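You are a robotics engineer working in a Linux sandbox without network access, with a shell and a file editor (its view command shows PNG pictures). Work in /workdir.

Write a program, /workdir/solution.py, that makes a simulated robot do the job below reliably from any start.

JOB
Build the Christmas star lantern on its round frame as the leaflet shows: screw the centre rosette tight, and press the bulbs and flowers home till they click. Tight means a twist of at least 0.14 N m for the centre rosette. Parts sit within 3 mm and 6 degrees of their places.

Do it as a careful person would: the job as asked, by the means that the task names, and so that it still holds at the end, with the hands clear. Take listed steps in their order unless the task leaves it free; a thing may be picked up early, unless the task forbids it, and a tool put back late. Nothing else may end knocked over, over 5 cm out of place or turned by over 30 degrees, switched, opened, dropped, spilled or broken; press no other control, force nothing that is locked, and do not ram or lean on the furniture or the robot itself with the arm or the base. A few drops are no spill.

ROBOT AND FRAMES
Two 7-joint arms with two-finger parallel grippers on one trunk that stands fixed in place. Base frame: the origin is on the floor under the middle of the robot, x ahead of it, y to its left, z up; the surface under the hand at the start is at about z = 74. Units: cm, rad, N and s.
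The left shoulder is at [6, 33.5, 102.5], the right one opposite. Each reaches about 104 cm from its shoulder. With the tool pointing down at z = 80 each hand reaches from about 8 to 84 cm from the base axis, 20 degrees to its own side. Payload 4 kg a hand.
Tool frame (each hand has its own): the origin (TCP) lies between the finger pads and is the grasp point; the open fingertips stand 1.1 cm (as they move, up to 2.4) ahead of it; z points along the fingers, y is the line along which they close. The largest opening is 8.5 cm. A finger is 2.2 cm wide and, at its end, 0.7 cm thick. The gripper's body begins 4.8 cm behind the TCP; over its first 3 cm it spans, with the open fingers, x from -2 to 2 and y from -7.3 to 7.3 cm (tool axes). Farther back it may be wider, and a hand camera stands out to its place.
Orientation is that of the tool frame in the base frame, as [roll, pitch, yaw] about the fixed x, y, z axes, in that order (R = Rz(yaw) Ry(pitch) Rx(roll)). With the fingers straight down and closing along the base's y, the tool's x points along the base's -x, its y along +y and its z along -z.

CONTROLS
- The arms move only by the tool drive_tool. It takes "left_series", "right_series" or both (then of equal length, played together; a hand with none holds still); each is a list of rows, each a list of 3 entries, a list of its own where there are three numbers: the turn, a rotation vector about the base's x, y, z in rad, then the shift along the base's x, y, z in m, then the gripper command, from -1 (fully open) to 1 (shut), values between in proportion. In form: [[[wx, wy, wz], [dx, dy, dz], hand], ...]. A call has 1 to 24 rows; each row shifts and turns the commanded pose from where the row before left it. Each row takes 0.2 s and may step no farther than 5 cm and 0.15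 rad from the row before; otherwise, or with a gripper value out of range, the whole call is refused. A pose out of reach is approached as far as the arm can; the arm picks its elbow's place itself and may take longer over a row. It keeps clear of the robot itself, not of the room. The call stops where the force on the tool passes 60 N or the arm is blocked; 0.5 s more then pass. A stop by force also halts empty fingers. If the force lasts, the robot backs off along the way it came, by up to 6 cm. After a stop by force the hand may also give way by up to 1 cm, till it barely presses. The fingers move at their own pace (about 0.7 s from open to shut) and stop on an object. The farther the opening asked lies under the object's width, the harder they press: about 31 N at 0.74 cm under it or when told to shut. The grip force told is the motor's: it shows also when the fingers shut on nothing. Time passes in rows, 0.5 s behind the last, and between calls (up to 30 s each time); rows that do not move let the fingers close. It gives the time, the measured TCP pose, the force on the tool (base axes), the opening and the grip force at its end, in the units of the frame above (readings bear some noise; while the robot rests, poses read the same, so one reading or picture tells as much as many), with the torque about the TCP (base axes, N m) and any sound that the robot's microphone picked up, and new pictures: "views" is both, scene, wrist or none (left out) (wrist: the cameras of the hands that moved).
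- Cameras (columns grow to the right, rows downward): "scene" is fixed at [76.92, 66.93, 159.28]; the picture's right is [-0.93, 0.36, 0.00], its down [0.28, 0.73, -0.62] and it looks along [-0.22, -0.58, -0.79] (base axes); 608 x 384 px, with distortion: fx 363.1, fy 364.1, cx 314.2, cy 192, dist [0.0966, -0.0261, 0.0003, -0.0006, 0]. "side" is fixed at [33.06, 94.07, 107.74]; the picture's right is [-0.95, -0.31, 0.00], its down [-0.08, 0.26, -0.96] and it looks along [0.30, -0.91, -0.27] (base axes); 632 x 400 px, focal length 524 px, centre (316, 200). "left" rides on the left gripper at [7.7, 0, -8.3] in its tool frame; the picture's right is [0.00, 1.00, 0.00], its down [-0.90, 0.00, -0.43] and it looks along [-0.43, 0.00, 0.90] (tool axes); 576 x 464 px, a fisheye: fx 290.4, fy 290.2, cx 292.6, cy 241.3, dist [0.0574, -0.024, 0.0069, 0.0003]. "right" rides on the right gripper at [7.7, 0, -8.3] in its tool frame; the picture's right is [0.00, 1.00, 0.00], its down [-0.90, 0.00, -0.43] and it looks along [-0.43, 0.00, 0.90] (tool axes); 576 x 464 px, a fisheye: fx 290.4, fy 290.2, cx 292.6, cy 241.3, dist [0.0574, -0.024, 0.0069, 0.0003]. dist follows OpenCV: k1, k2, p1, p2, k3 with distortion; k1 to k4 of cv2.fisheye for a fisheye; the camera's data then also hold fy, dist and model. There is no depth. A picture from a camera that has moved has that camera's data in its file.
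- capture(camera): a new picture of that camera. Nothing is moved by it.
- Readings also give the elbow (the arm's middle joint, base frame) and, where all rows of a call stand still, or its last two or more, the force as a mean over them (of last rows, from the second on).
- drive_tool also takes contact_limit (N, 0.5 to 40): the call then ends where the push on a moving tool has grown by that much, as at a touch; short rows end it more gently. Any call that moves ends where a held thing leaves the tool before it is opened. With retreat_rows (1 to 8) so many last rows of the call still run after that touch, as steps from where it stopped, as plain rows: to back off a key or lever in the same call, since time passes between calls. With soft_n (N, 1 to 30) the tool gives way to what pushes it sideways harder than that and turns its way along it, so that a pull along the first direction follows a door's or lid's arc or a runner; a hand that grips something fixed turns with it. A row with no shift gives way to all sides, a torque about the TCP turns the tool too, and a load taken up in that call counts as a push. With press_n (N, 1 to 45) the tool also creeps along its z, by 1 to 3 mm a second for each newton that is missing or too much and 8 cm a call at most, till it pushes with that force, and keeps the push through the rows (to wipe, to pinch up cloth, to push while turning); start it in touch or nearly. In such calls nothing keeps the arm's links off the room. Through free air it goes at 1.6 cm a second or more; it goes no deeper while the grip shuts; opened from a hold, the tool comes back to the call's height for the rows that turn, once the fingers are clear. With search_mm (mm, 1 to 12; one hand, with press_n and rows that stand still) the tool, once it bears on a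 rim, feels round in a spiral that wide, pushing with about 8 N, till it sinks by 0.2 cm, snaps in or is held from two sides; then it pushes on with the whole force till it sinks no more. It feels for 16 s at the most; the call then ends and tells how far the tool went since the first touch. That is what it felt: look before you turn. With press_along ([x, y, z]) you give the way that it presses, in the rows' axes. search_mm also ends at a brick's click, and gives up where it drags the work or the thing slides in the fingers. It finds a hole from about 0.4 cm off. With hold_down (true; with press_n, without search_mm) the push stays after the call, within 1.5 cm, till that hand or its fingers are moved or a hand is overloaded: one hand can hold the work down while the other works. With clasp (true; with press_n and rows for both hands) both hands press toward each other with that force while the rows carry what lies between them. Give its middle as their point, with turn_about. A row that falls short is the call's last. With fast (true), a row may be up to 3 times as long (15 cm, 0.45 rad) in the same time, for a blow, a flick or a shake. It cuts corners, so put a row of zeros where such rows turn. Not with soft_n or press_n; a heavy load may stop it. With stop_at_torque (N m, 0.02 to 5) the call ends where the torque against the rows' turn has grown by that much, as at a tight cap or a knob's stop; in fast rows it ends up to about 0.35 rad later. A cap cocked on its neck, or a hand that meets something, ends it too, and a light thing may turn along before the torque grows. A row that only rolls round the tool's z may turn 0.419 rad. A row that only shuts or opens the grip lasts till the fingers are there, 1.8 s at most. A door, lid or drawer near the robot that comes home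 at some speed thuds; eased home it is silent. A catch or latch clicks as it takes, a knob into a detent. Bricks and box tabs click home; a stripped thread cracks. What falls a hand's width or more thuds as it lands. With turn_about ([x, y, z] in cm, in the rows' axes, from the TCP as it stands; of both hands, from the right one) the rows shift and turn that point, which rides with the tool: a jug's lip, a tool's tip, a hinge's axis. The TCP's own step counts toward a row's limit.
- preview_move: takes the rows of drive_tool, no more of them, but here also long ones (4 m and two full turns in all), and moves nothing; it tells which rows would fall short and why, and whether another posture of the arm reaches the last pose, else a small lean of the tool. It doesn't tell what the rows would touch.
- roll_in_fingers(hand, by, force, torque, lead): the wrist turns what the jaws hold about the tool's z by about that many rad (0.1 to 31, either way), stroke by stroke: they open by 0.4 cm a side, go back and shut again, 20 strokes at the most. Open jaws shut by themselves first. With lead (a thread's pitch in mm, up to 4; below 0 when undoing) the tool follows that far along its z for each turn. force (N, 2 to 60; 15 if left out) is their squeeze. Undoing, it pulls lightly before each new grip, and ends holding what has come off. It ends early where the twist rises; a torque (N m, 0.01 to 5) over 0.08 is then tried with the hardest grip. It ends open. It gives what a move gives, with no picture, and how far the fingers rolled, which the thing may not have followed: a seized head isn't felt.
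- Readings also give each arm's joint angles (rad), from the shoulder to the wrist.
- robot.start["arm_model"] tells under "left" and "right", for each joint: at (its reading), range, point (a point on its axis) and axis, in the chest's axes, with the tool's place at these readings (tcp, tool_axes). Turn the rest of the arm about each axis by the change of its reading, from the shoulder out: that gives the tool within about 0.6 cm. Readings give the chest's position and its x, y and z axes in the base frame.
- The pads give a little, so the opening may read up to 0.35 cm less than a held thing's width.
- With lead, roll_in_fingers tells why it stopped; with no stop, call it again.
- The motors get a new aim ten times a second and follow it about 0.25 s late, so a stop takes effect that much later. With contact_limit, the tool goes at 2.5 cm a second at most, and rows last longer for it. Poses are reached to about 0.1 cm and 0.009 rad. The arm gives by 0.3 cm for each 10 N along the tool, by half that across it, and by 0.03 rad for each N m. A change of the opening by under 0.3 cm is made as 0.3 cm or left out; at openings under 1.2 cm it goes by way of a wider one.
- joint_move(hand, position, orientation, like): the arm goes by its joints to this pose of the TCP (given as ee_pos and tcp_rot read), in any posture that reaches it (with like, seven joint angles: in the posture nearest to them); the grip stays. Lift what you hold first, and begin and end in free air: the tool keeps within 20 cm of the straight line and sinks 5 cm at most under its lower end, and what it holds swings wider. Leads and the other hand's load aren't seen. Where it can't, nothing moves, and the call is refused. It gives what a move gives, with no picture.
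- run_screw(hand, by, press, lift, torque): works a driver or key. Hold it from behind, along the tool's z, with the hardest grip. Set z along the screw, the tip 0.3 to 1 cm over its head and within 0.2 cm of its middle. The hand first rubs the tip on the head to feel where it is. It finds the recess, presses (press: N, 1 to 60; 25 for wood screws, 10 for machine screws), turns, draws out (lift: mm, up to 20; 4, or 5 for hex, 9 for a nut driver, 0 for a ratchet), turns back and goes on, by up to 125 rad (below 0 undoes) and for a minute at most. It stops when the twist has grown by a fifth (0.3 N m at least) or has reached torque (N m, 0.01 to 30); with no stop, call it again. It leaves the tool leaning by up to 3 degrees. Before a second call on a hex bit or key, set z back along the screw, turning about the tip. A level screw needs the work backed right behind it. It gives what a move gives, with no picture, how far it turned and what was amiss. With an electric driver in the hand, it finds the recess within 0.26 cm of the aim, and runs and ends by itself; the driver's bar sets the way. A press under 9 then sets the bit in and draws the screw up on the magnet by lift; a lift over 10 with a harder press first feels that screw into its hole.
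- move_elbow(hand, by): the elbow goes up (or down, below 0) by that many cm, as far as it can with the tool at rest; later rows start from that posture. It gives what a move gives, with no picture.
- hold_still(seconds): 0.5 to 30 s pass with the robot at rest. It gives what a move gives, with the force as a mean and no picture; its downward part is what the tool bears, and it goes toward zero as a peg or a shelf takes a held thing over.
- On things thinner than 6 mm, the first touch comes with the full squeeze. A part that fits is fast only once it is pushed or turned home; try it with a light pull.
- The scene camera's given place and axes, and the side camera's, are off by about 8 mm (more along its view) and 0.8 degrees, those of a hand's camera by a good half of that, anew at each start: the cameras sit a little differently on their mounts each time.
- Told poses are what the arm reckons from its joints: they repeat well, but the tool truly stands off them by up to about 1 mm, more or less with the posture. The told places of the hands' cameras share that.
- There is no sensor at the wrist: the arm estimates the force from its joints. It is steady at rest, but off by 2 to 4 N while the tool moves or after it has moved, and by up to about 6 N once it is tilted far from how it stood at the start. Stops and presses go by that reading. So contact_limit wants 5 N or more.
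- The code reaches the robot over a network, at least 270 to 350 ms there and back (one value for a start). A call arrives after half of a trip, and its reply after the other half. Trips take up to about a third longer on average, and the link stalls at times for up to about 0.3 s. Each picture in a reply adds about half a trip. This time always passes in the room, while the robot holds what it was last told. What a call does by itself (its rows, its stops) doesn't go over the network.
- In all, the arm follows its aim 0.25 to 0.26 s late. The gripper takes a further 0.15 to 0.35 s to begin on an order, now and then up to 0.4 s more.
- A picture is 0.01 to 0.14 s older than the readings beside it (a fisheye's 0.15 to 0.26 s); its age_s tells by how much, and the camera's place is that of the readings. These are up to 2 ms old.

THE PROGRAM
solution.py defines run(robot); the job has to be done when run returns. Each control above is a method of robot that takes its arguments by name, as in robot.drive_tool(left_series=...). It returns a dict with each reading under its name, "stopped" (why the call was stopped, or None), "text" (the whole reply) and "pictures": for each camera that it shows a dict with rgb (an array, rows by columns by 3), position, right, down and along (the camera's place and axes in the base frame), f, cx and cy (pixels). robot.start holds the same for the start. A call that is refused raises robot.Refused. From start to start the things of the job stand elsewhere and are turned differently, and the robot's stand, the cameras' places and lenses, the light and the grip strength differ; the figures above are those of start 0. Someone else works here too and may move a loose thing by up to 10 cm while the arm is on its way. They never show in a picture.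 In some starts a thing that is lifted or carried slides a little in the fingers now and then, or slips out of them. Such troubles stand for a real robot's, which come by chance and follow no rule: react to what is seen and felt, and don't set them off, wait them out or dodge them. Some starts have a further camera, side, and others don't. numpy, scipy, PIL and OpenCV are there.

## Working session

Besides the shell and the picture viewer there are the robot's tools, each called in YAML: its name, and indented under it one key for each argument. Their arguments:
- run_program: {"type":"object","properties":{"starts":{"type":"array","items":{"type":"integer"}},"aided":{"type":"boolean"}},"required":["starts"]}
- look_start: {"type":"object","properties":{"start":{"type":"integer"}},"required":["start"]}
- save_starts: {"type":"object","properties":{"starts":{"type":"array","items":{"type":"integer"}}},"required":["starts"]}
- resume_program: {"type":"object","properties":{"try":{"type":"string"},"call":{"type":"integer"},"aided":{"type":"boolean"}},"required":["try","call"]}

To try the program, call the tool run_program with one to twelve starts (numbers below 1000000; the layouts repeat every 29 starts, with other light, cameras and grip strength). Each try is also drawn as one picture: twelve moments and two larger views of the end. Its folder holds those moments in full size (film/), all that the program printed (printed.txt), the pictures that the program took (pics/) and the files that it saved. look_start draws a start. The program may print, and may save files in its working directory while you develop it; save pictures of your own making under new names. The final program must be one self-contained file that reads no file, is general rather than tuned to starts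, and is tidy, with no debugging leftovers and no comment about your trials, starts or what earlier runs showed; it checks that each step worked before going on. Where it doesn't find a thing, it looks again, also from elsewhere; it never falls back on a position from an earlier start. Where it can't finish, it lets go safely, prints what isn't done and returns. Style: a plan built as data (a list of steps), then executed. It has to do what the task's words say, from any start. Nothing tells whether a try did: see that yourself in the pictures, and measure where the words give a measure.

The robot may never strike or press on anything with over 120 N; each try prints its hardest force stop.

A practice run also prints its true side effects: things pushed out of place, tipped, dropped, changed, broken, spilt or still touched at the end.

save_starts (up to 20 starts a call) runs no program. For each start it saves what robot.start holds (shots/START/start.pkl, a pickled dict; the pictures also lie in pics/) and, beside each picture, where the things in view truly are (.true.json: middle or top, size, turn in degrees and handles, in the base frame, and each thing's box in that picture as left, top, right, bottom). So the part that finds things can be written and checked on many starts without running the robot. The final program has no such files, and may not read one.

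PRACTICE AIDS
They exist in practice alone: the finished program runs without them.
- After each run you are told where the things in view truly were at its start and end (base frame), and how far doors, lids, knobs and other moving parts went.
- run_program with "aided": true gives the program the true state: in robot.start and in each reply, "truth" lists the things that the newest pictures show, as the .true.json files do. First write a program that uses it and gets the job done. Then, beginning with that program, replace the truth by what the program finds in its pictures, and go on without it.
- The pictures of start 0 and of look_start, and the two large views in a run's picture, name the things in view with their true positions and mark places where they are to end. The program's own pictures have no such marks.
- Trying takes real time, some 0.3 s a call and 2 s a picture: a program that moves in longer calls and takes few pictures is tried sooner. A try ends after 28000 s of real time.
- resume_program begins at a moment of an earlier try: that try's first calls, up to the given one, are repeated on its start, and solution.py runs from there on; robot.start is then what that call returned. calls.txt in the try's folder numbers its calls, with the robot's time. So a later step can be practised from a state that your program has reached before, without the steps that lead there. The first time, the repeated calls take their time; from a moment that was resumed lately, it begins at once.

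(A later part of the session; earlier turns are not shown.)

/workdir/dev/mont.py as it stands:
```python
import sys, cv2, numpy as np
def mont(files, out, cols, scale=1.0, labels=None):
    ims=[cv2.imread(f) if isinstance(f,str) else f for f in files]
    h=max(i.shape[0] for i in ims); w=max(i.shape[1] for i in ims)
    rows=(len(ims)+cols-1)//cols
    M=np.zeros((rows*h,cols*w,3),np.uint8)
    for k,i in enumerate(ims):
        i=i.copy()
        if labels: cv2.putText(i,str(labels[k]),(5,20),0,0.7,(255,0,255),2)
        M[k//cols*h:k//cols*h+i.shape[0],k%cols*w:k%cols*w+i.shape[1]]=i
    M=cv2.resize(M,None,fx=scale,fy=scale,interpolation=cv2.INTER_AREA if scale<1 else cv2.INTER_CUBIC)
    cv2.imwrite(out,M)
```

View /workdir/dev/m1.png

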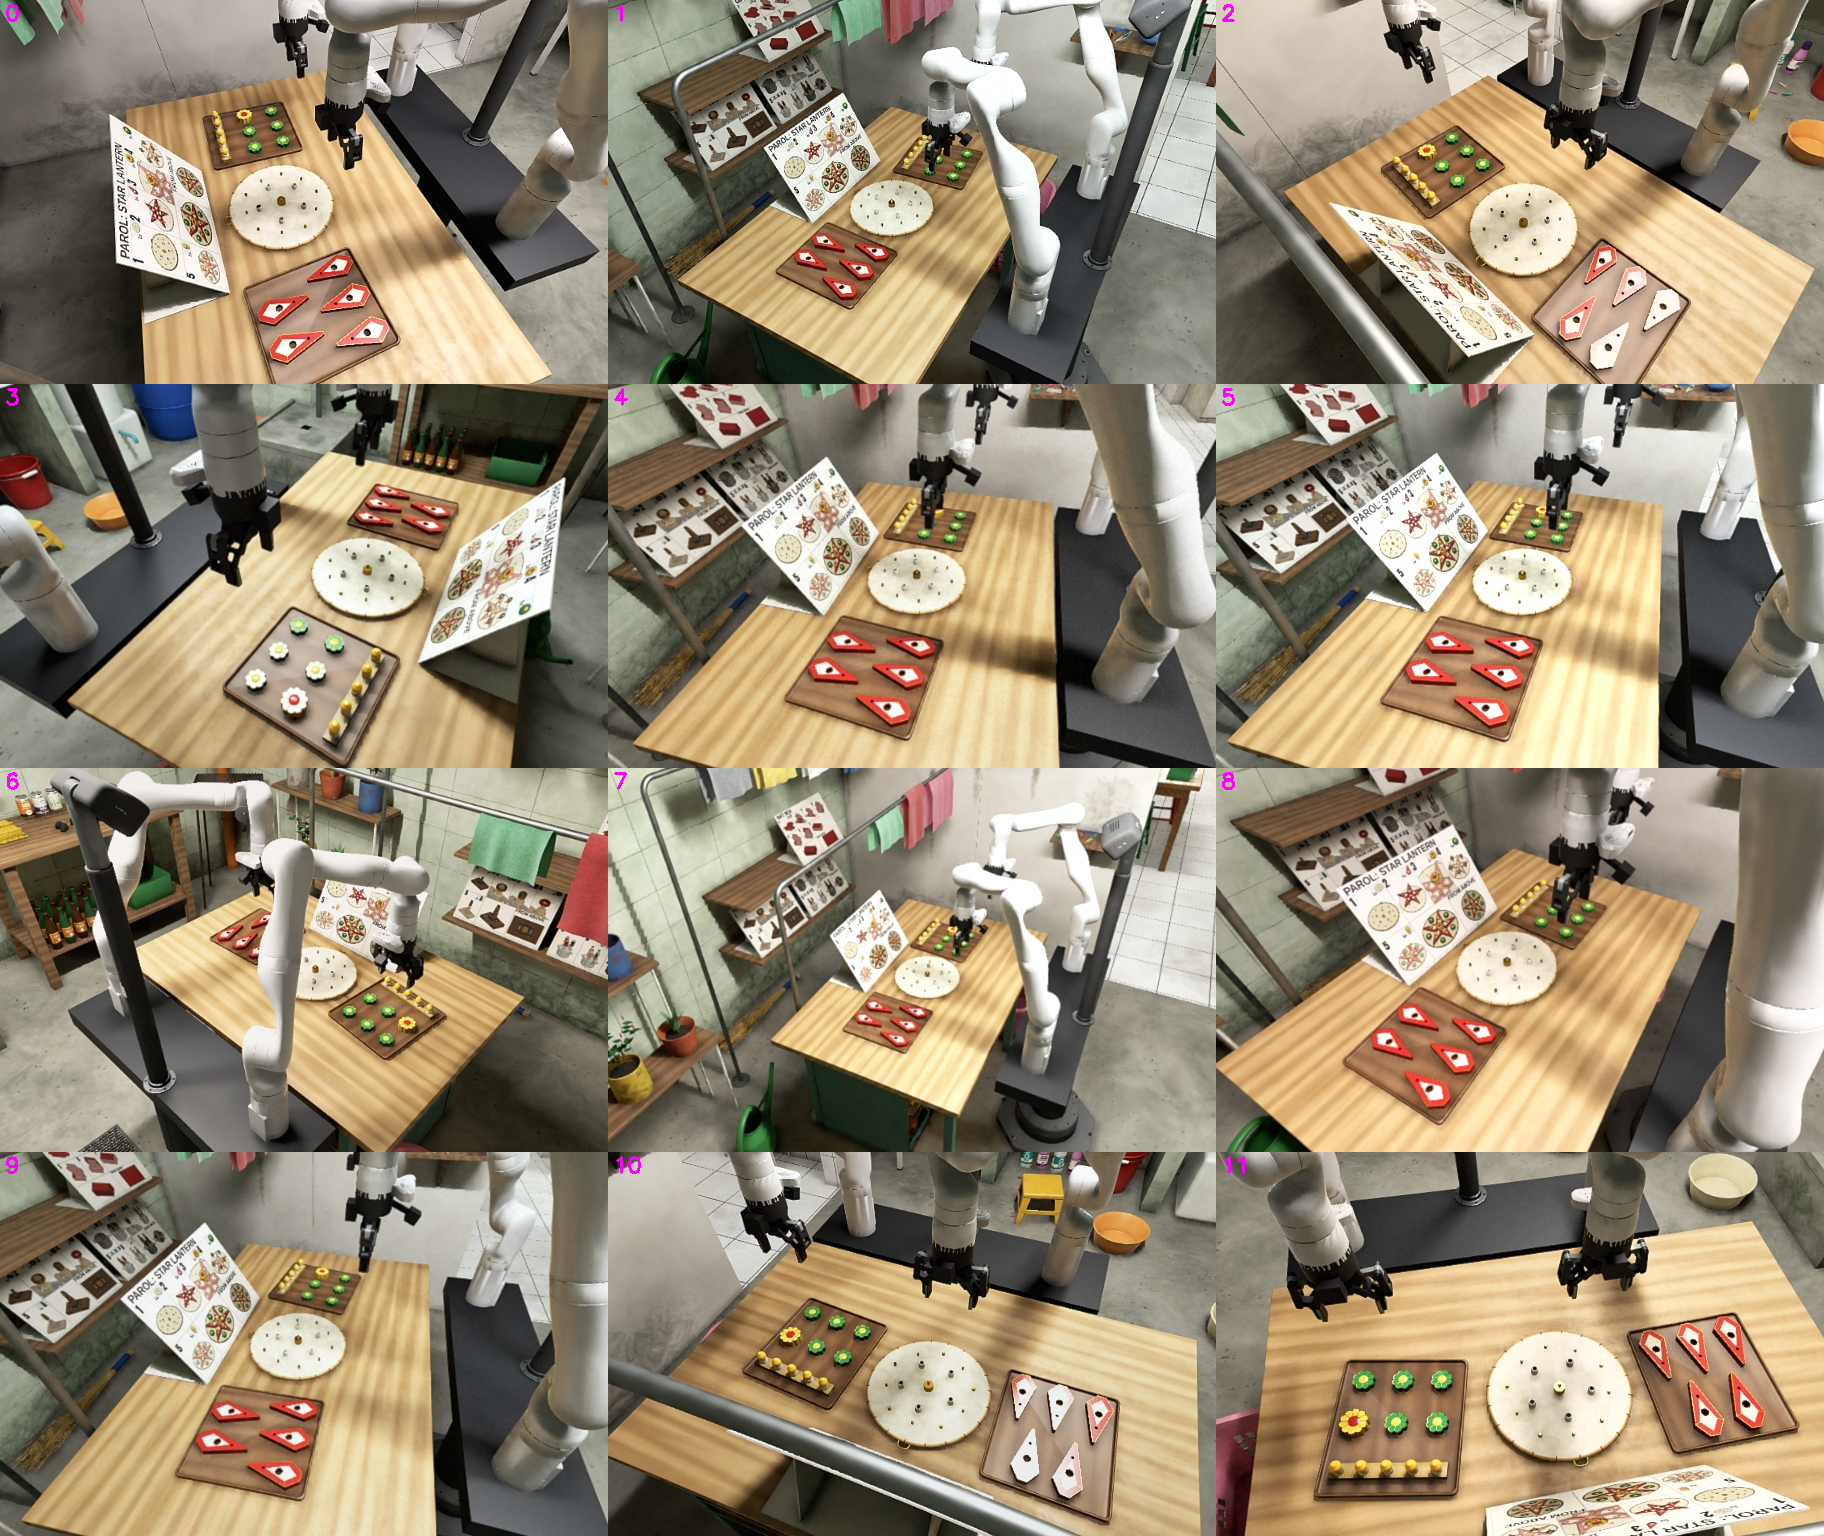

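View /workdir/dev/m2.png

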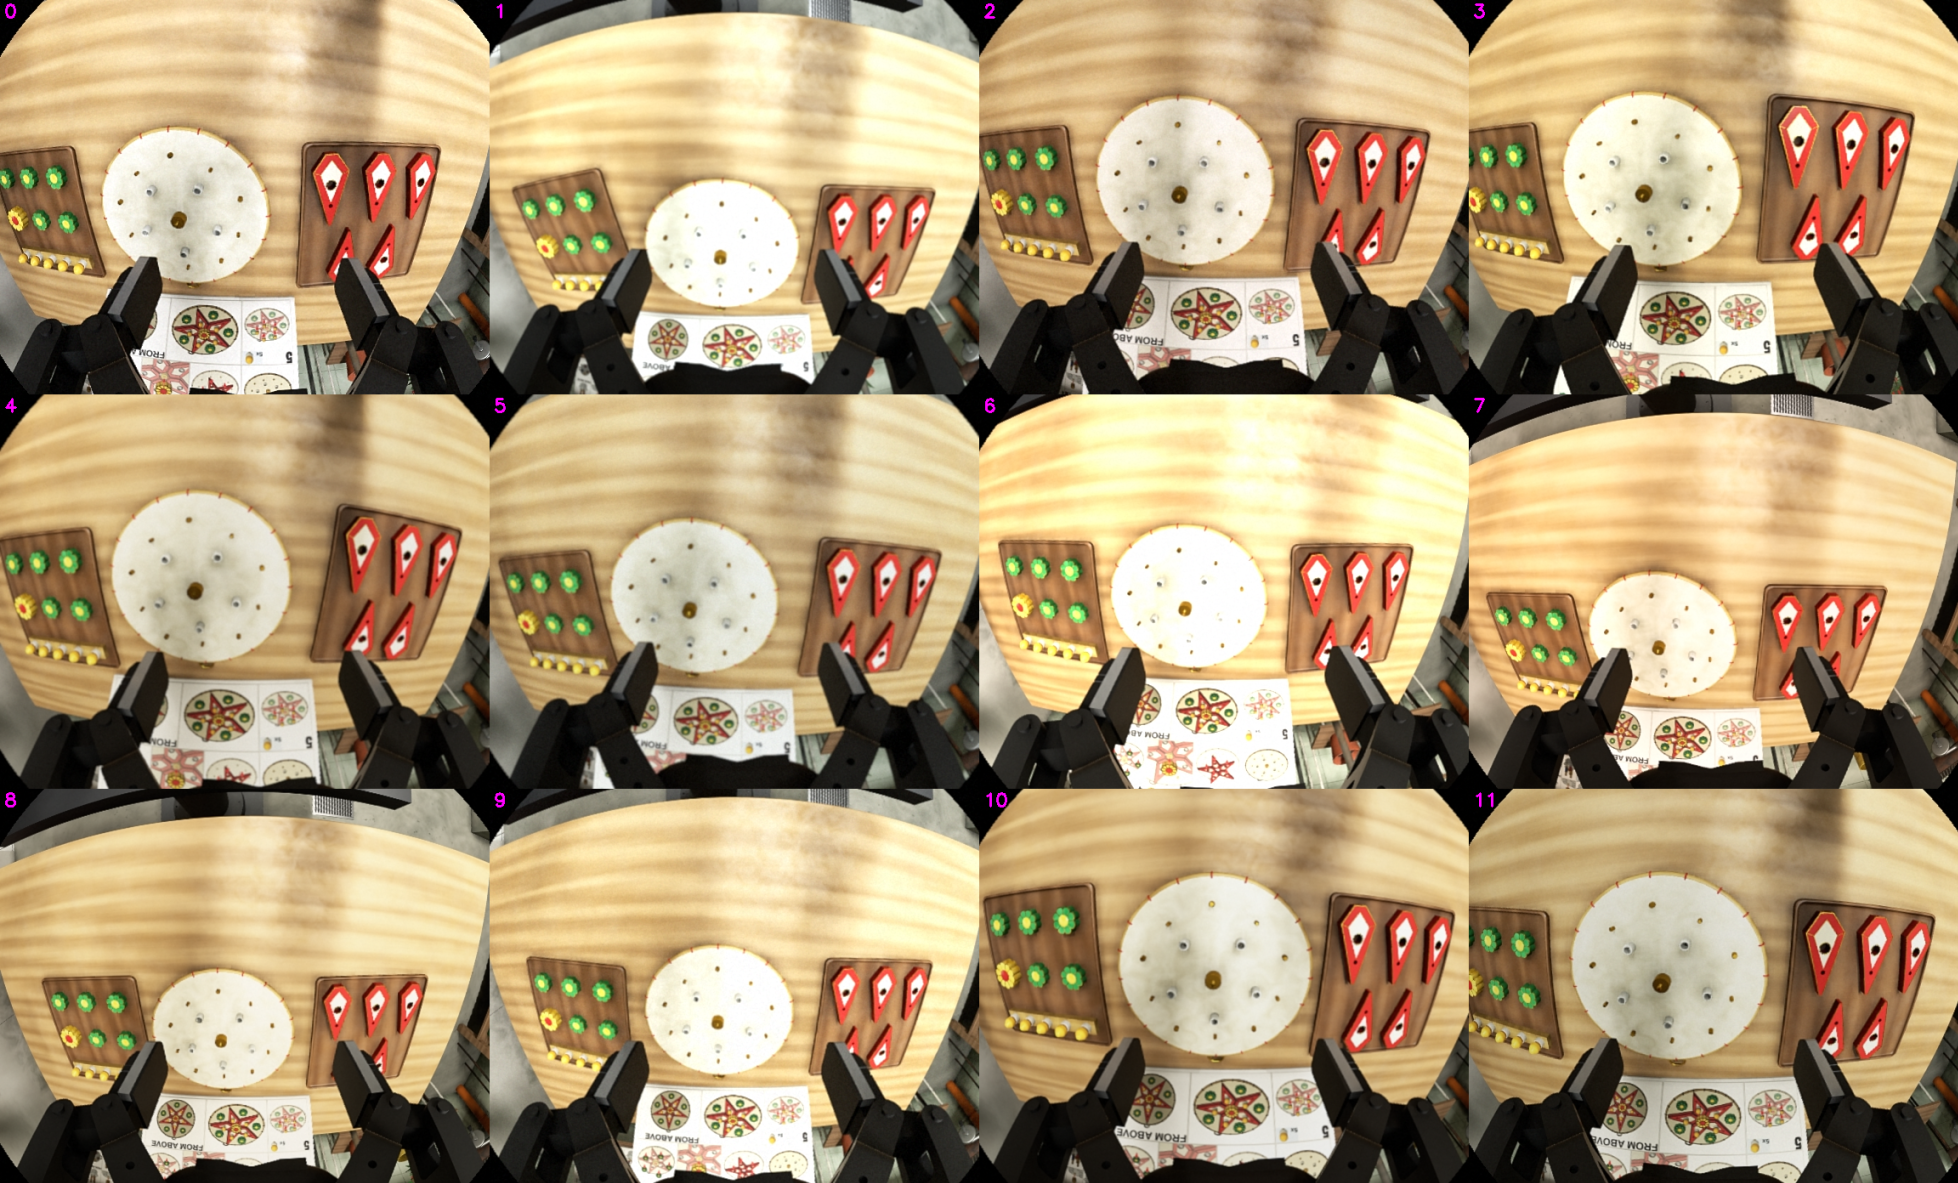

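look_start:
  start: 11

```text
time_s: 0.0
left_ee_pos: [51.38, 17.5, 99.6]
left_tcp_rot: [-3.141, 0.0, 3.14]
left_ft_force: [0.0, 0.0, 0.0]
left_moment: [0.0, 0.0, 0.0]
left_gripper_width: 8.53
left_grip_force: 0.0
left_joint angles: [-0.134, 0.56, -0.77, 1.428, 0.393, 1.311, 2.484]
left_elbow: [27.69, 36.58, 138.39]
right_ee_pos: [48.58, -24.3, 99.82]
right_tcp_rot: [3.142, 0.002, -3.141]
right_ft_force: [0.0, 0.0, 0.0]
right_moment: [0.0, 0.0, 0.0]
right_gripper_width: 8.53
right_grip_force: 0.1
right_joint angles: [-0.435, 0.52, -0.986, 1.574, 0.447, 1.288, 2.524]
right_elbow: [24.2, -42.42, 139.2]
chest position: [0.02, 0.01, 102.47]
chest axes: [[1.0, 0.0004, 0.0], [-0.0004, 1.0, 0.0], [0.0, 0.0, 1.0]]
pictures: runs/003_start11/pics/000_scene.png, runs/003_start11/pics/000_right.png, runs/003_start11/pics/000_left.png, runs/003_start11/pics/000_side.png
```

View /workdir/runs/003_start11/pics/000_scene.png

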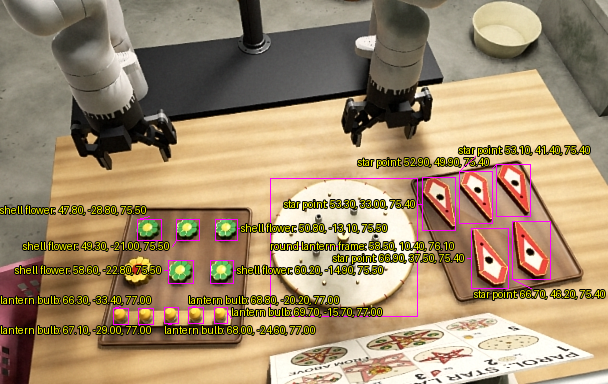

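```bash
cd /workdir; python3 -c "
import sys; sys.path.insert(0,'dev')
from mont import *
mont([f'shots/{i}/pics/000_side.png' for i in range(29)],'dev/m1.png',5,0.6,list(range(29)))
"
```

```text
(no output)
```

View /workdir/dev/m1.png

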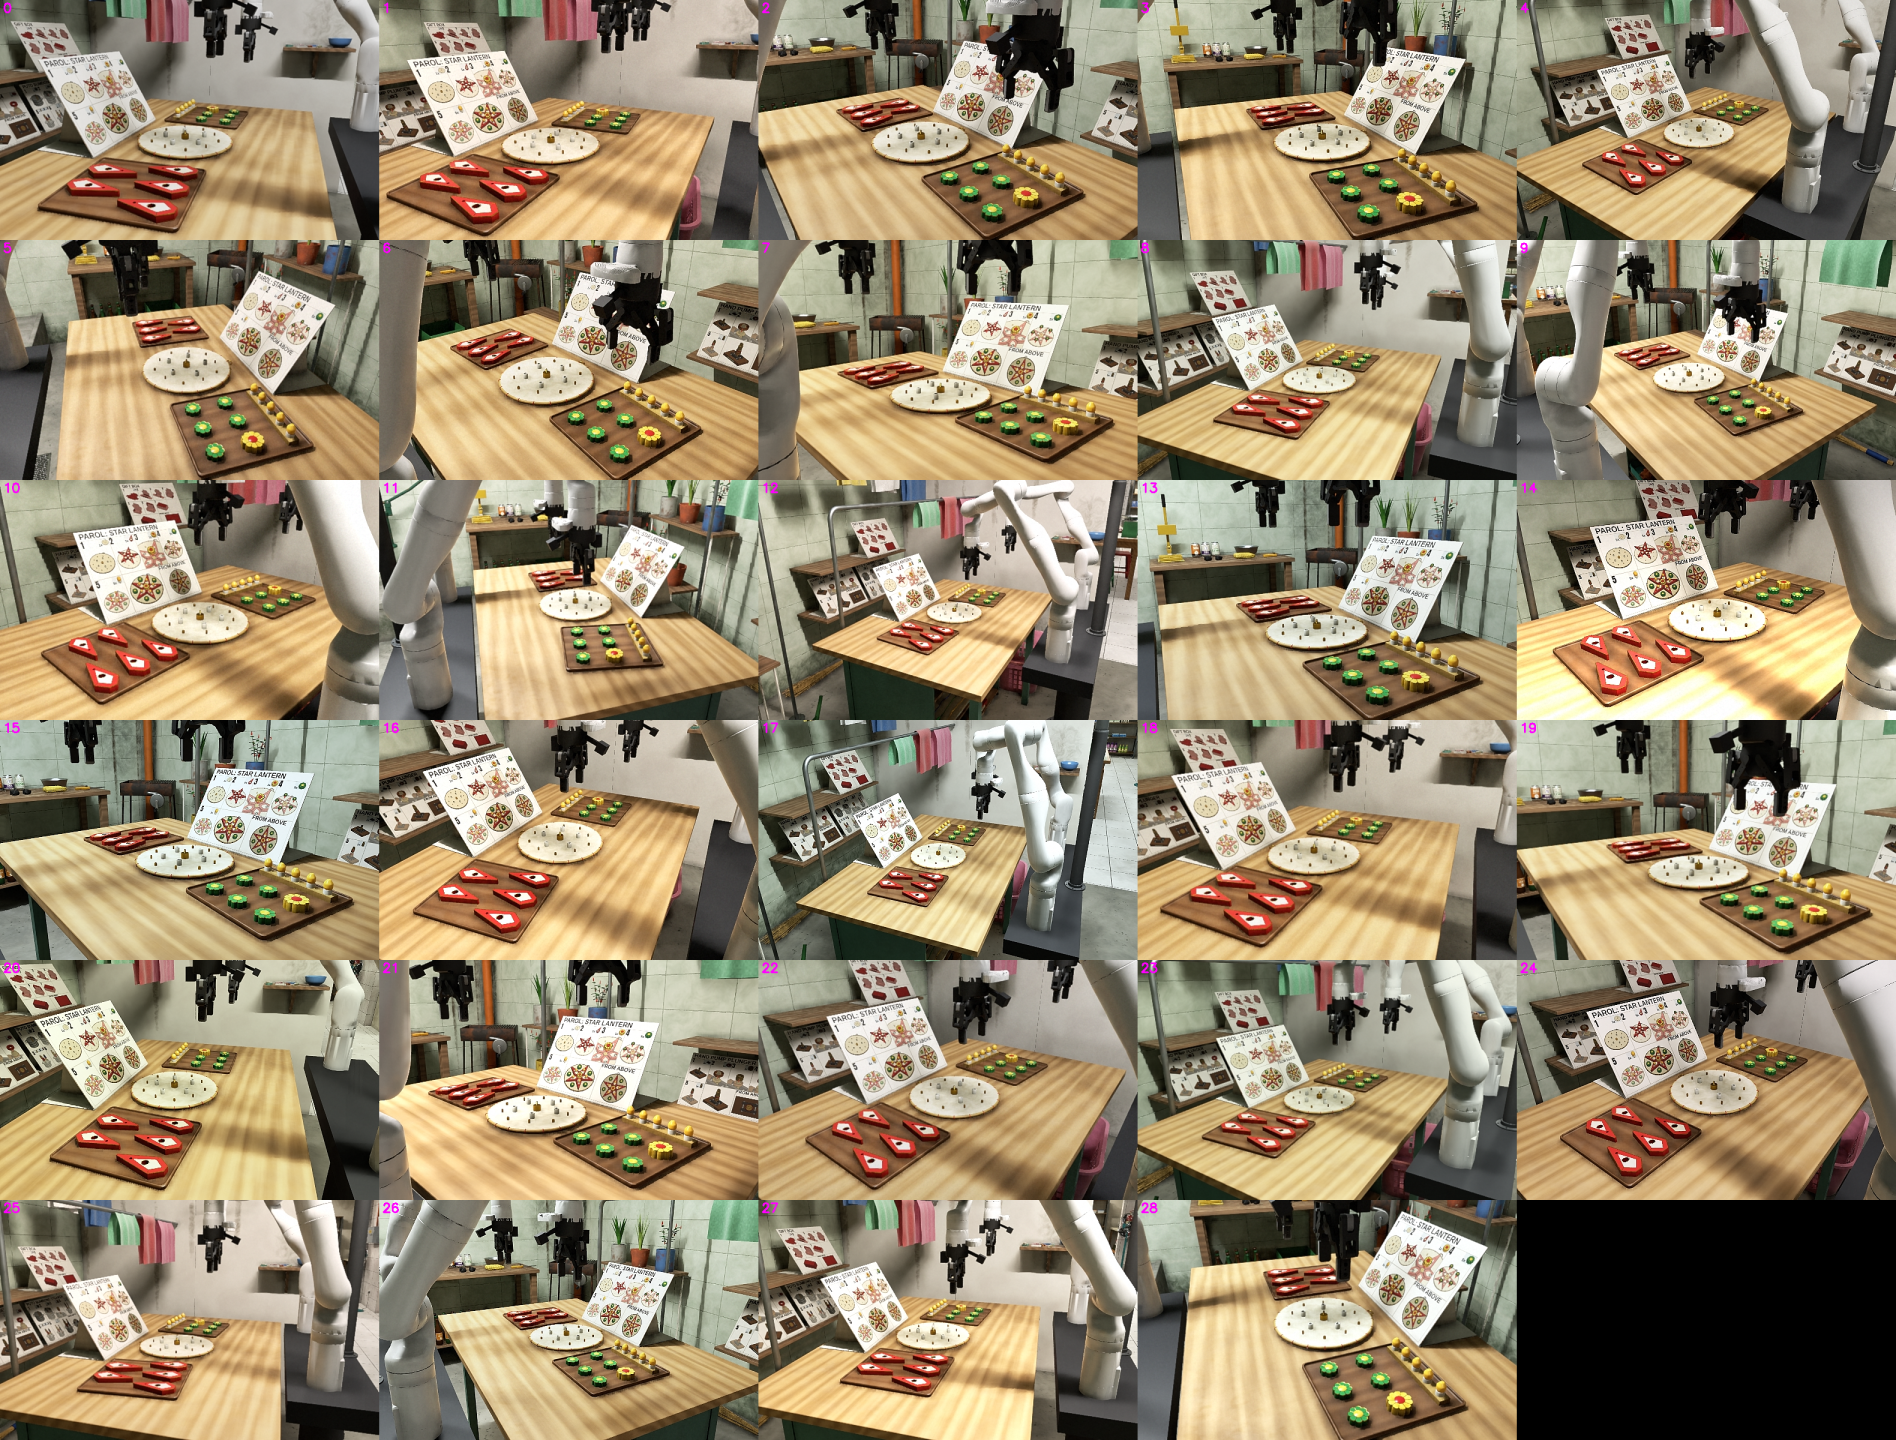

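```bash
cd /workdir; cat > dev/cam.py <<'E'
import numpy as np, cv2, json
def load(path):
    p=json.load(open(path.replace('.png','.json')))
    p={k:(np.array(v,float) if isinstance(v,list) else v) for k,v in p.items()}
    p['rgb']=cv2.imread(path)[:,:,::-1].copy()
    return p
def project(p,X):
    X=np.asarray(X,float); d=X-p['position']
    x,y,z=d@p['right'],d@p['down'],d@p['along']
    fy=p.get('fy',p['f'])
    if p.get('model')=='fisheye':
        r=np.hypot(x,y); th=np.arctan2(r,z); k=p['dist']; t2=th*th
        s=th*(1+t2*(k[0]+t2*(k[1]+t2*(k[2]+t2*k[3]))))/np.maximum(r,1e-9)
        u,v=x*s,y*s
    else:
        u,v=x/z,y/z
        if 'dist' in p:
            k1,k2,p1,p2,k3=p['dist']; r2=u*u+v*v; s=1+r2*(k1+r2*(k2+r2*k3))
            u,v=u*s+2*p1*u*v+p2*(r2+2*u*u),v*s+p1*(r2+2*v*v)+2*p2*u*v
    return np.stack([p['f']*u+p['cx'],fy*v+p['cy']],-1)
def ray(p,uv):
    uv=np.asarray(uv,float); fy=p.get('fy',p['f'])
    a=(uv[...,0]-p['cx'])/p['f']; b=(uv[...,1]-p['cy'])/fy
    if p.get('model')=='fisheye':
        rd=np.hypot(a,b); th=rd.copy(); k=p['dist']
        for _ in range(12):
            t2=th*th; th=rd/(1+t2*(k[0]+t2*(k[1]+t2*(k[2]+t2*k[3]))))
        s=np.sin(th)/np.maximum(rd,1e-9); x,y,z=a*s,b*s,np.cos(th)
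    else:
        x,y=a.copy(),b.copy()
        if 'dist' in p:
            k1,k2,p1,p2,k3=p['dist']
            for _ in range(12):
                r2=x*x+y*y; s=1+r2*(k1+r2*(k2+r2*k3))
                x,y=(a-2*p1*x*y-p2*(r2+2*x*x))/s,(b-p1*(r2+2*y*y)-2*p2*x*y)/s
        z=np.ones_like(x)
    d=x[...,None]*p['right']+y[...,None]*p['down']+z[...,None]*p['along']
    return d/np.linalg.norm(d,axis=-1,keepdims=True)
def onplane(p,uv,z):
    d=ray(p,uv); t=(z-p['position'][2])/d[...,2]
    return p['position']+d*t[...,None]
def tri(ps,uvs):
    A=np.zeros((3,3));b=np.zeros(3)
    for p,uv in zip(ps,uvs):
        d=ray(p,np.array([uv]))[0];M=np.eye(3)-np.outer(d,d);A+=M;b+=M@p['position']
    X=np.linalg.solve(A,b)
    return X,[np.round(project(p,X)-uv,1) for p,uv in zip(ps,uvs)]
def top(p,c,z,half,res):
    # picture as seen from the robot: up = +x, left = +y
    n=int(2*half/res); g=(np.arange(n)-(n-1)/2)*res
    X=np.stack(np.broadcast_arrays(c[0]-g[:,None],c[1]-g[None,:],z),-1)
    uv=project(p,X).astype(np.float32)
    return cv2.remap(p['rgb'],uv[...,0],uv[...,1],cv2.INTER_CUBIC)
E
python3 -c "
import sys; sys.path.insert(0,'dev')
from cam import *
s=load('shots/0/pics/000_scene.png'); d=load('shots/0/pics/000_side.png')
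print(tri([s,d],[(229,291),(158,261)]))
print(tri([s,d],[(115,262),(64,99)]))
print(tri([s,d],[(110,115),(196,87)]))
print(onplane(s,np.array([(229,291),(213,203)]),74))
"

```

```text
(array([83.06567119, 25.5655399 , 74.31021885]), [array([ 0.5, -0.9]), array([-1.4,  0.6])])
(array([ 98.22937312,  25.5140026 , 100.31706623]), [array([ 1.1, -1.5]), array([-1.9,  0.5])])
(array([ 97.7858447 , -15.66802833,  99.91891583]), [array([-0.8,  1.1]), array([ 1.2, -0.6])])
[[83.2541893  25.59855566 74.        ]
 [81.70409503 -2.21817082 74.        ]]
```

```bash
cd /workdir; cat > dev/base.py <<'E'
import numpy as np, pickle
from scipy.spatial.transform import Rotation as Rot
DOWN=np.diag([-1.,1.,-1.])
def Rz(a): return Rot.from_euler('z',a,degrees=True).as_matrix()
def Ry(a): return Rot.from_euler('y',a,degrees=True).as_matrix()
class A:
    def __init__(s,robot):
        s.r=robot; s.last=robot.start
        s.g={h:(-1. if robot.start[h+'_gripper_width']>8.3 else (1. if robot.start[h+'_grip_force']>5 else 1-2*robot.start[h+'_gripper_width']/8.5)) for h in ('left','right')}
    def pos(s,h): return np.array(s.last[h+'_ee_pos'],float)
    def rot(s,h): return Rot.from_euler('xyz',s.last[h+'_tcp_rot']).as_matrix()
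    def show(s,h,tag=''):
        l=s.last
        print(tag,h,'t',l['time_s'],l[h+'_ee_pos'],l[h+'_tcp_rot'],'F',l[h+'_ft_force'],'M',l[h+'_moment'],'w',l[h+'_gripper_width'],l[h+'_grip_force'],'stop',l['stopped'],{k:v for k,v in l.items() if not k.startswith(('left','right','chest')) and k not in('text','pictures','time_s','stopped','truth','arm_model')})
    def drive(s,h,rows,**k):
        s.last=s.r.drive_tool(**{h+'_series':rows},**k); return s.last
    def move(s,h,p=None,R=None,w=None,step=4.0,rest=1,**k):
        if w is not None: s.g[h]=float(np.clip(1-2*w/8.5,-1,1))
        d=np.zeros(3) if p is None else np.array(p,float)-s.pos(h)
        rv=np.zeros(3) if R is None else Rot.from_matrix(R@s.rot(h).T).as_rotvec()
        n=int(max(1,np.ceil(np.linalg.norm(d)/step),np.ceil(np.linalg.norm(rv)/0.14)))
        rows=[[list(rv/n),list(d/n/100),s.g[h]]]*n+[[[0,0,0],[0,0,0],s.g[h]]]*rest
        while rows:
            s.drive(h,rows[:24],**k); rows=rows[24:]
            if s.last['stopped']: break
        return s.last
    def cap(s,c):
        s.last=s.r.capture(camera=c); return s.last['pictures'][c]
    def look(s,h,cam,R):
        s.move(h,np.array(cam,float)-R@np.array([7.7,0,-8.3]),R,rest=3); s.show(h); return s.cap(h)
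E
cat > dev/e1.py <<'E'
def run(robot):
    a=A(robot)
    print(robot.start.get('truth'))
    print(robot.start.keys())
    R=Ry(-34.5)@DOWN
    a.look('left',[68,5,102],R)
    print(a.last['text']); print(a.last.keys())
    for y,dz in ((17,7),(5,7),(-7,7),(-7,-4),(5,-4),(17,-4)):
        c=np.array([90.5,y,87])+dz*np.array([.5,0,.866])+17*np.array([-.866,0,.5])
        a.look('left',c,R)
    R=Ry(10)@DOWN
    a.look('left',[62,5,100],R)
    a.look('left',[62,5,94],R)
    a.look('left',[66,5,91],R)
    a.look('left',[52,5,91],DOWN)
    a.look('left',[47,5,87],Ry(-30)@DOWN)
    a.look('left',[58,37,93],R)
    a.look('left',[45,37,86],Ry(-30)@DOWN)
    a.look('right',[62,-28,93],R)
    a.look('right',[68,-28,93],DOWN)
    a.look('right',[58,-35,88],Ry(-30)@DOWN)
    a.look('right',[45,-28,86],Ry(-30)@DOWN)
    print(a.last['text'])
E
cat dev/base.py dev/e1.py > solution.py
```

```text
(no output)
```

run_program:
  starts: [0]
  aided: true

```text
start 0: the program crashed; ended at 4 s after 2 calls; force stops 0; side effects: none; picture: runs/004_start0/film.png
truly, at the start (base frame, cm): round lantern frame middle [64.5, 4.8, 76.1], turned -88.0 degrees; star point middle [57.4, 46.1, 75.4], turned -90.0 degrees; star point middle [57.9, 37.6, 75.4], turned -87.0 degrees; star point middle [58.4, 29.2, 75.4], turned -84.0 degrees; star point middle [71.3, 42.8, 75.4], turned 90.0 degrees; star point middle [71.8, 34.2, 75.4], turned 93.0 degrees; lantern bulb middle [74.7, -18.7, 77.0], turned -92.0 degrees; shell flower middle [55.7, -19.1, 75.5], turned -92.0 degrees; lantern bulb middle [74.6, -23.2, 77.0], turned -92.0 degrees; shell flower middle [55.5, -27.1, 75.5], turned -92.0 degrees; lantern bulb middle [74.5, -27.7, 77.0], turned -92.0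 degrees; shell flower middle [55.2, -35.1, 75.5], turned -92.0 degrees; lantern bulb middle [74.3, -32.2, 77.0], turned -92.0 degrees; shell flower middle [65.2, -19.4, 75.5], turned -92.0 degrees; lantern bulb middle [74.2, -36.7, 77.0], turned -92.0 degrees; shell flower middle [65.0, -27.4, 75.5], turned -92.0 degrees
truly, at the end (base frame, cm): round lantern frame middle [64.5, 4.8, 76.1], turned -88.0 degrees; star point middle [57.4, 46.1, 75.4], turned -90.0 degrees; star point middle [57.9, 37.6, 75.4], turned -87.0 degrees; star point middle [58.4, 29.2, 75.4], turned -84.0 degrees; star point middle [71.3, 42.8, 75.4], turned 90.0 degrees; star point middle [71.8, 34.2, 75.4], turned 93.0 degrees; lantern bulb middle [74.7, -18.7, 77.0], turned -92.0 degrees; shell flower middle [55.7, -19.1, 75.5], turned -92.0 degrees; lantern bulb middle [74.6, -23.2, 77.0], turned -92.0 degrees; shell flower middle [55.5, -27.1, 75.5], turned -92.0 degrees; lantern bulb middle [74.5, -27.7, 77.0], turned -92.0 degrees; shell flower middle [55.2, -35.1, 75.5], turned -92.0 degrees; lantern bulb middle [74.3, -32.2, 77.0], turned -92.0 degrees; shell flower middle [65.2, -19.4, 75.5], turned -92.0 degrees; lantern bulb middle [74.2, -36.7, 77.0], turned -92.0 degrees; shell flower middle [65.0, -27.4, 75.5], turned -92.0 degrees
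-23.2, 77.0], 'size': [2.0, 2.0, 4.5], 'yaw': -92.0, 'tilt': 0, 'foot_top_z': [74.8, 79.3]}, {'name': 'shell flower', 'centre': [55.5, -27.1, 75.5], 'size': [4.3, 4.3, 1.8], 'yaw': -92.0, 'tilt': 0, 'foot_top_z': [74.6, 76.4]}, {'name': 'lantern bulb', 'centre': [74.5, -27.7, 77.0], 'size': [2.0, 2.0, 4.5], 'yaw': -92.0, 'tilt': 0, 'foot_top_z': [74.8, 79.3]}, {'name': 'shell flower', 'centre': [55.2, -35.1, 75.5], 'size': [4.3, 4.3, 1.8], 'yaw': -92.0, 'tilt': 0, 'foot_top_z': [74.6, 76.4]}, {'name': 'lantern bulb', 'centre': [74.3, -32.2, 77.0], 'size': [2.0, 2.0, 4.5], 'yaw': -92.0, 'tilt': 0, 'foot_top_z': [74.8, 79.3]}, {'name': 'shell flower', 'centre': [65.2, -19.4, 75.5], 'size': [4.3, 4.3, 1.8], 'yaw': -92.0, 'tilt': 0, 'foot_top_z': [74.6, 76.4]}, {'name': 'lantern bulb', 'centre': [74.2, -36.7, 77.0], 'size': [2.0, 2.0, 4.5], 'yaw': -92.0, 'tilt': 0, 'foot_top_z': [74.8, 79.3]}, {'name': 'shell flower', 'centre': [65.0, -27.4, 75.5], 'size': [4.3, 4.3, 1.8], 'yaw': -92.0, 'tilt': 0, 'foot_top_z': [74.6, 76.4]}]
dict_keys(['stopped', 'text', 'time_s', 'left_ee_pos', 'left_tcp_rot', 'left_ft_force', 'left_moment', 'left_gripper_width', 'left_grip_force', 'left_joint angles', 'left_elbow', 'right_ee_pos', 'right_tcp_rot', 'right_ft_force', 'right_moment', 'right_gripper_width', 'right_grip_force', 'right_joint angles', 'right_elbow', 'chest position', 'chest axes', 'truth', 'pictures', 'arm_model'])
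 left t 2.9 [79.05, 5.04, 99.55] [3.14, 0.606, -3.141] F [-4.0, 1.1, -1.7] M [-0.3, -0.61, 0.04] w 8.51 0.1 stop None {}
taken
dict_keys(['stopped', 'text', 'taken', 'truth', 'pictures'])
Traceback (most recent call last):
  File "solution.py", line 40, in run
    a.look('left',c,R)
    ~~~~~~^^^^^^^^^^^^
  File "solution.py", line 30, in look
    s.move(h,np.array(cam,float)-R@np.array([7.7,0,-8.3]),R,rest=3); s.show(h); return s.cap(h)
    ~~~~~~^^^^^^^^^^^^^^^^^^^^^^^^^^^^^^^^^^^^^^^^^^^^^^^^^^^^^^^^^
  File "solution.py", line 19, in move
    d=np.zeros(3) if p is None else np.array(p,float)-s.pos(h)
                                                      ~~~~~^^^
  File "solution.py", line 10, in pos
    def pos(s,h): return np.array(s.last[h+'_ee_pos'],float)
                                  ~~~~~~^^^^^^^^^^^^^
KeyError: 'left_ee_pos'
```

```bash
cd /workdir; sed -i "s/s.last=s.r.capture(camera=c); return s.last\['pictures'\]\[c\]/s.shot=s.r.capture(camera=c); return s.shot['pictures'][c]/" dev/base.py; sed -i "/print(robot.start/d" dev/e1.py; cat dev/base.py dev/e1.py > solution.py
```

```text
(no output)
```

run_program:
  starts: [0]

```text
start 0: the program ran to its end; ended at 57 s after 36 calls; force stops 0; side effects: none; picture: runs/005_start0/film.png
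truly, at the start (base frame, cm): round lantern frame middle [64.5, 4.8, 76.1], turned -88.0 degrees; star point middle [57.4, 46.1, 75.4], turned -90.0 degrees; star point middle [57.9, 37.6, 75.4], turned -87.0 degrees; star point middle [58.4, 29.2, 75.4], turned -84.0 degrees; star point middle [71.3, 42.8, 75.4], turned 90.0 degrees; star point middle [71.8, 34.2, 75.4], turned 93.0 degrees; lantern bulb middle [74.7, -18.7, 77.0], turned -92.0 degrees; shell flower middle [55.7, -19.1, 75.5], turned -92.0 degrees; lantern bulb middle [74.6, -23.2, 77.0], turned -92.0 degrees; shell flower middle [55.5, -27.1, 75.5], turned -92.0 degrees; lantern bulb middle [74.5, -27.7, 77.0], turned -92.0 degrees; shell flower middle [55.2, -35.1, 75.5], turned -92.0 degrees; lantern bulb middle [74.3, -32.2, 77.0], turned -92.0 degrees; shell flower middle [65.2, -19.4, 75.5], turned -92.0 degrees; lantern bulb middle [74.2, -36.7, 77.0], turned -92.0 degrees; shell flower middle [65.0, -27.4, 75.5], turned -92.0 degrees
truly, at the end (base frame, cm): round lantern frame middle [64.5, 4.8, 76.1], turned -88.0 degrees; star point middle [57.4, 46.1, 75.4], turned -90.0 degrees; star point middle [57.9, 37.6, 75.4], turned -87.0 degrees; star point middle [58.4, 29.2, 75.4], turned -84.0 degrees; star point middle [71.3, 42.8, 75.4], turned 90.0 degrees; star point middle [71.8, 34.2, 75.4], turned 93.0 degrees; lantern bulb middle [74.7, -18.7, 77.0], turned -92.0 degrees; shell flower middle [55.7, -19.1, 75.5], turned -92.0 degrees; lantern bulb middle [74.6, -23.2, 77.0], turned -92.0 degrees; shell flower middle [55.5, -27.1, 75.5], turned -92.0 degrees; lantern bulb middle [74.5, -27.7, 77.0], turned -92.0 degrees; shell flower middle [55.2, -35.1, 75.5], turned -92.0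 degrees; lantern bulb middle [74.3, -32.2, 77.0], turned -92.0 degrees; shell flower middle [65.2, -19.4, 75.5], turned -92.0 degrees; lantern bulb middle [74.2, -36.7, 77.0], turned -92.0 degrees; shell flower middle [65.0, -27.4, 75.5], turned -92.0 degrees
-0.51, -0.04] w 8.51 0.1 stop None {}
 left t 16.0 [84.8, 4.94, 89.54] [-3.136, 0.606, -3.138] F [-2.2, 1.5, -2.7] M [-0.23, -0.35, -0.02] w 8.51 0.0 stop None {}
 left t 18.8 [84.88, 16.98, 89.53] [3.135, 0.602, 3.134] F [-2.2, 2.8, -2.4] M [-0.32, -0.25, -0.1] w 8.51 0.0 stop None {}
 left t 21.7 [70.84, 7.05, 90.32] [-3.14, -0.042, 3.142] F [-0.9, 0.0, -1.8] M [0.07, 0.0, 0.12] w 8.51 0.0 stop None {}
 left t 28.1 [68.29, 5.37, 85.37] [3.138, -0.143, 3.14] F [-1.6, 0.9, -1.0] M [0.01, -0.15, 0.07] w 8.51 0.0 stop None {}
 left t 29.9 [68.41, 5.51, 85.11] [3.141, -0.145, 3.14] F [-1.2, 0.2, -0.6] M [-0.01, -0.02, 0.14] w 8.51 0.0 stop None {}
 left t 33.4 [59.74, 5.03, 82.76] [-3.136, -0.002, -3.138] F [-1.0, 1.2, -1.9] M [-0.28, -0.17, -0.08] w 8.51 0.1 stop None {}
 left t 36.2 [57.83, 4.94, 83.69] [3.14, 0.529, -3.141] F [-2.6, 1.8, -2.9] M [-0.23, -0.44, -0.14] w 8.51 0.1 stop None {}
 left t 40.2 [64.13, 36.94, 83.46] [-3.14, -0.174, 3.135] F [-2.2, 0.6, -2.1] M [-0.31, -0.45, 0.13] w 8.51 0.0 stop None {}
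 left t 44.0 [55.85, 37.04, 82.7] [-3.136, 0.518, -3.136] F [-2.4, 0.8, -2.5] M [-0.11, -0.43, -0.08] w 8.51 0.0 stop None {}
 right t 47.5 [68.14, -27.99, 83.45] [-3.142, -0.173, -3.14] F [-1.2, -0.4, -1.6] M [-0.12, 0.11, 0.1] w 8.51 0.0 stop None {}
 right t 49.9 [75.71, -28.01, 84.71] [3.14, -0.001, -3.14] F [-1.4, 0.3, -0.6] M [-0.27, 0.03, 0.22] w 8.51 0.1 stop None {}
 right t 53.3 [68.81, -34.98, 84.65] [-3.138, 0.523, 3.136] F [0.9, 1.5, -1.5] M [-0.31, 0.22, 0.05] w 8.51 0.0 stop None {}
 right t 56.2 [55.9, -28.06, 82.69] [-3.138, 0.523, -3.14] F [1.1, 1.8, -1.9] M [-0.15, -0.01, 0.07] w 8.51 0.1 stop None {}
time_s: 56.2
left_ee_pos: [55.83, 37.04, 82.71]
left_tcp_rot: [-3.136, 0.518, -3.136]
left_ft_force: [-2.2, 0.8, -1.5]
left_mean force: [-2.19, 0.78, -1.53]
left_moment: [-0.04, -0.53, -0.15]
left_gripper_width: 8.51
left_grip_force: 0.0
left_joint angles: [-0.079, 0.55, 0.059, 2.175, 0.766, -0.136, 2.471]
left_elbow: [27.91, 35.19, 138.32]
right_ee_pos: [55.9, -28.06, 82.69]
right_tcp_rot: [-3.138, 0.523, -3.14]
right_ft_force: [1.1, 1.8, -1.9]
right_mean force: [0.68, 1.56, -1.93]
right_moment: [-0.15, -0.01, 0.07]
right_gripper_width: 8.51
right_grip_force: 0.1
right_joint angles: [-0.387, 0.703, -0.75, 2.154, 1.848, 0.529, 1.304]
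right_elbow: [30.61, -43.8, 134.81]
right joints allow a turn about the tool's z of: [4.538, -2.967]
chest position: [0.0, -0.0, 102.48]
chest axes: [[1.0, 0.0, 0.0], [0.0, 1.0, 0.0], [0.0, 0.0, 1.0]]
```

```bash
cd /workdir; ls runs/005_start0 runs/005_start0/pics | head -70; cat runs/005_start0/calls.txt | head -40; python3 -c "
import sys,glob; sys.path.insert(0,'dev')
from mont import *
fs=sorted(glob.glob('runs/005_start0/pics/*.png'))
fs=[f for f in fs if '000_' not in f]
print(fs)
mont([cv2.imread(f)[::-1,::-1] for f in fs[1:7]],'dev/m1.png',3,1.1)
mont([cv2.imread(f)[::-1,::-1] for f in fs[7:]],'dev/m2.png',4,0.85,[f[-13:] for f in fs[7:]])
"
```

```text
runs/005_start0:
calls.txt
film
film.png
pics
printed.txt
solution.py

runs/005_start0/pics:
000_left.json
000_left.png
000_right.json
000_right.png
000_scene.json
000_scene.png
000_side.json
000_side.png
002_left.json
002_left.png
005_left.json
005_left.png
007_left.json
007_left.png
009_left.json
009_left.png
012_left.json
012_left.png
014_left.json
014_left.png
017_left.json
017_left.png
019_left.json
019_left.png
022_left.json
022_left.png
024_left.json
024_left.png
027_left.json
027_left.png
029_left.json
029_left.png
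032_left.json
032_left.png
034_left.json
034_left.png
037_right.json
037_right.png
039_right.json
039_right.png
042_right.json
042_right.png
044_right.json
044_right.png
1 2.9 s drive_tool
2 3.2 s capture
3 5.9 s drive_tool
4 6.3 s capture
5 8.0 s drive_tool
6 8.4 s capture
7 9.8 s drive_tool
8 10.3 s capture
9 12.8 s drive_tool
10 13.3 s capture
11 16.0 s drive_tool
12 16.3 s capture
13 18.8 s drive_tool
14 19.1 s capture
15 21.7 s drive_tool
16 22.1 s capture
17 28.1 s drive_tool
18 28.5 s capture
19 29.9 s drive_tool
20 30.3 s capture
21 33.4 s drive_tool
22 33.8 s capture
23 36.2 s drive_tool
24 36.6 s capture
25 40.2 s drive_tool
26 40.6 s capture
27 44.0 s drive_tool
28 44.4 s capture
29 47.5 s drive_tool
30 47.8 s capture
31 49.9 s drive_tool
32 50.3 s capture
33 53.3 s drive_tool
34 53.6 s capture
35 56.2 s drive_tool
36 56.5 s capture
['runs/005_start0/pics/002_left.png', 'runs/005_start0/pics/005_left.png', 'runs/005_start0/pics/007_left.png', 'runs/005_start0/pics/009_left.png', 'runs/005_start0/pics/012_left.png', 'runs/005_start0/pics/014_left.png', 'runs/005_start0/pics/017_left.png', 'runs/005_start0/pics/019_left.png', 'runs/005_start0/pics/022_left.png', 'runs/005_start0/pics/024_left.png', 'runs/005_start0/pics/027_left.png', 'runs/005_start0/pics/029_left.png', 'runs/005_start0/pics/032_left.png', 'runs/005_start0/pics/034_left.png', 'runs/005_start0/pics/037_right.png', 'runs/005_start0/pics/039_right.png', 'runs/005_start0/pics/042_right.png', 'runs/005_start0/pics/044_right.png']
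```

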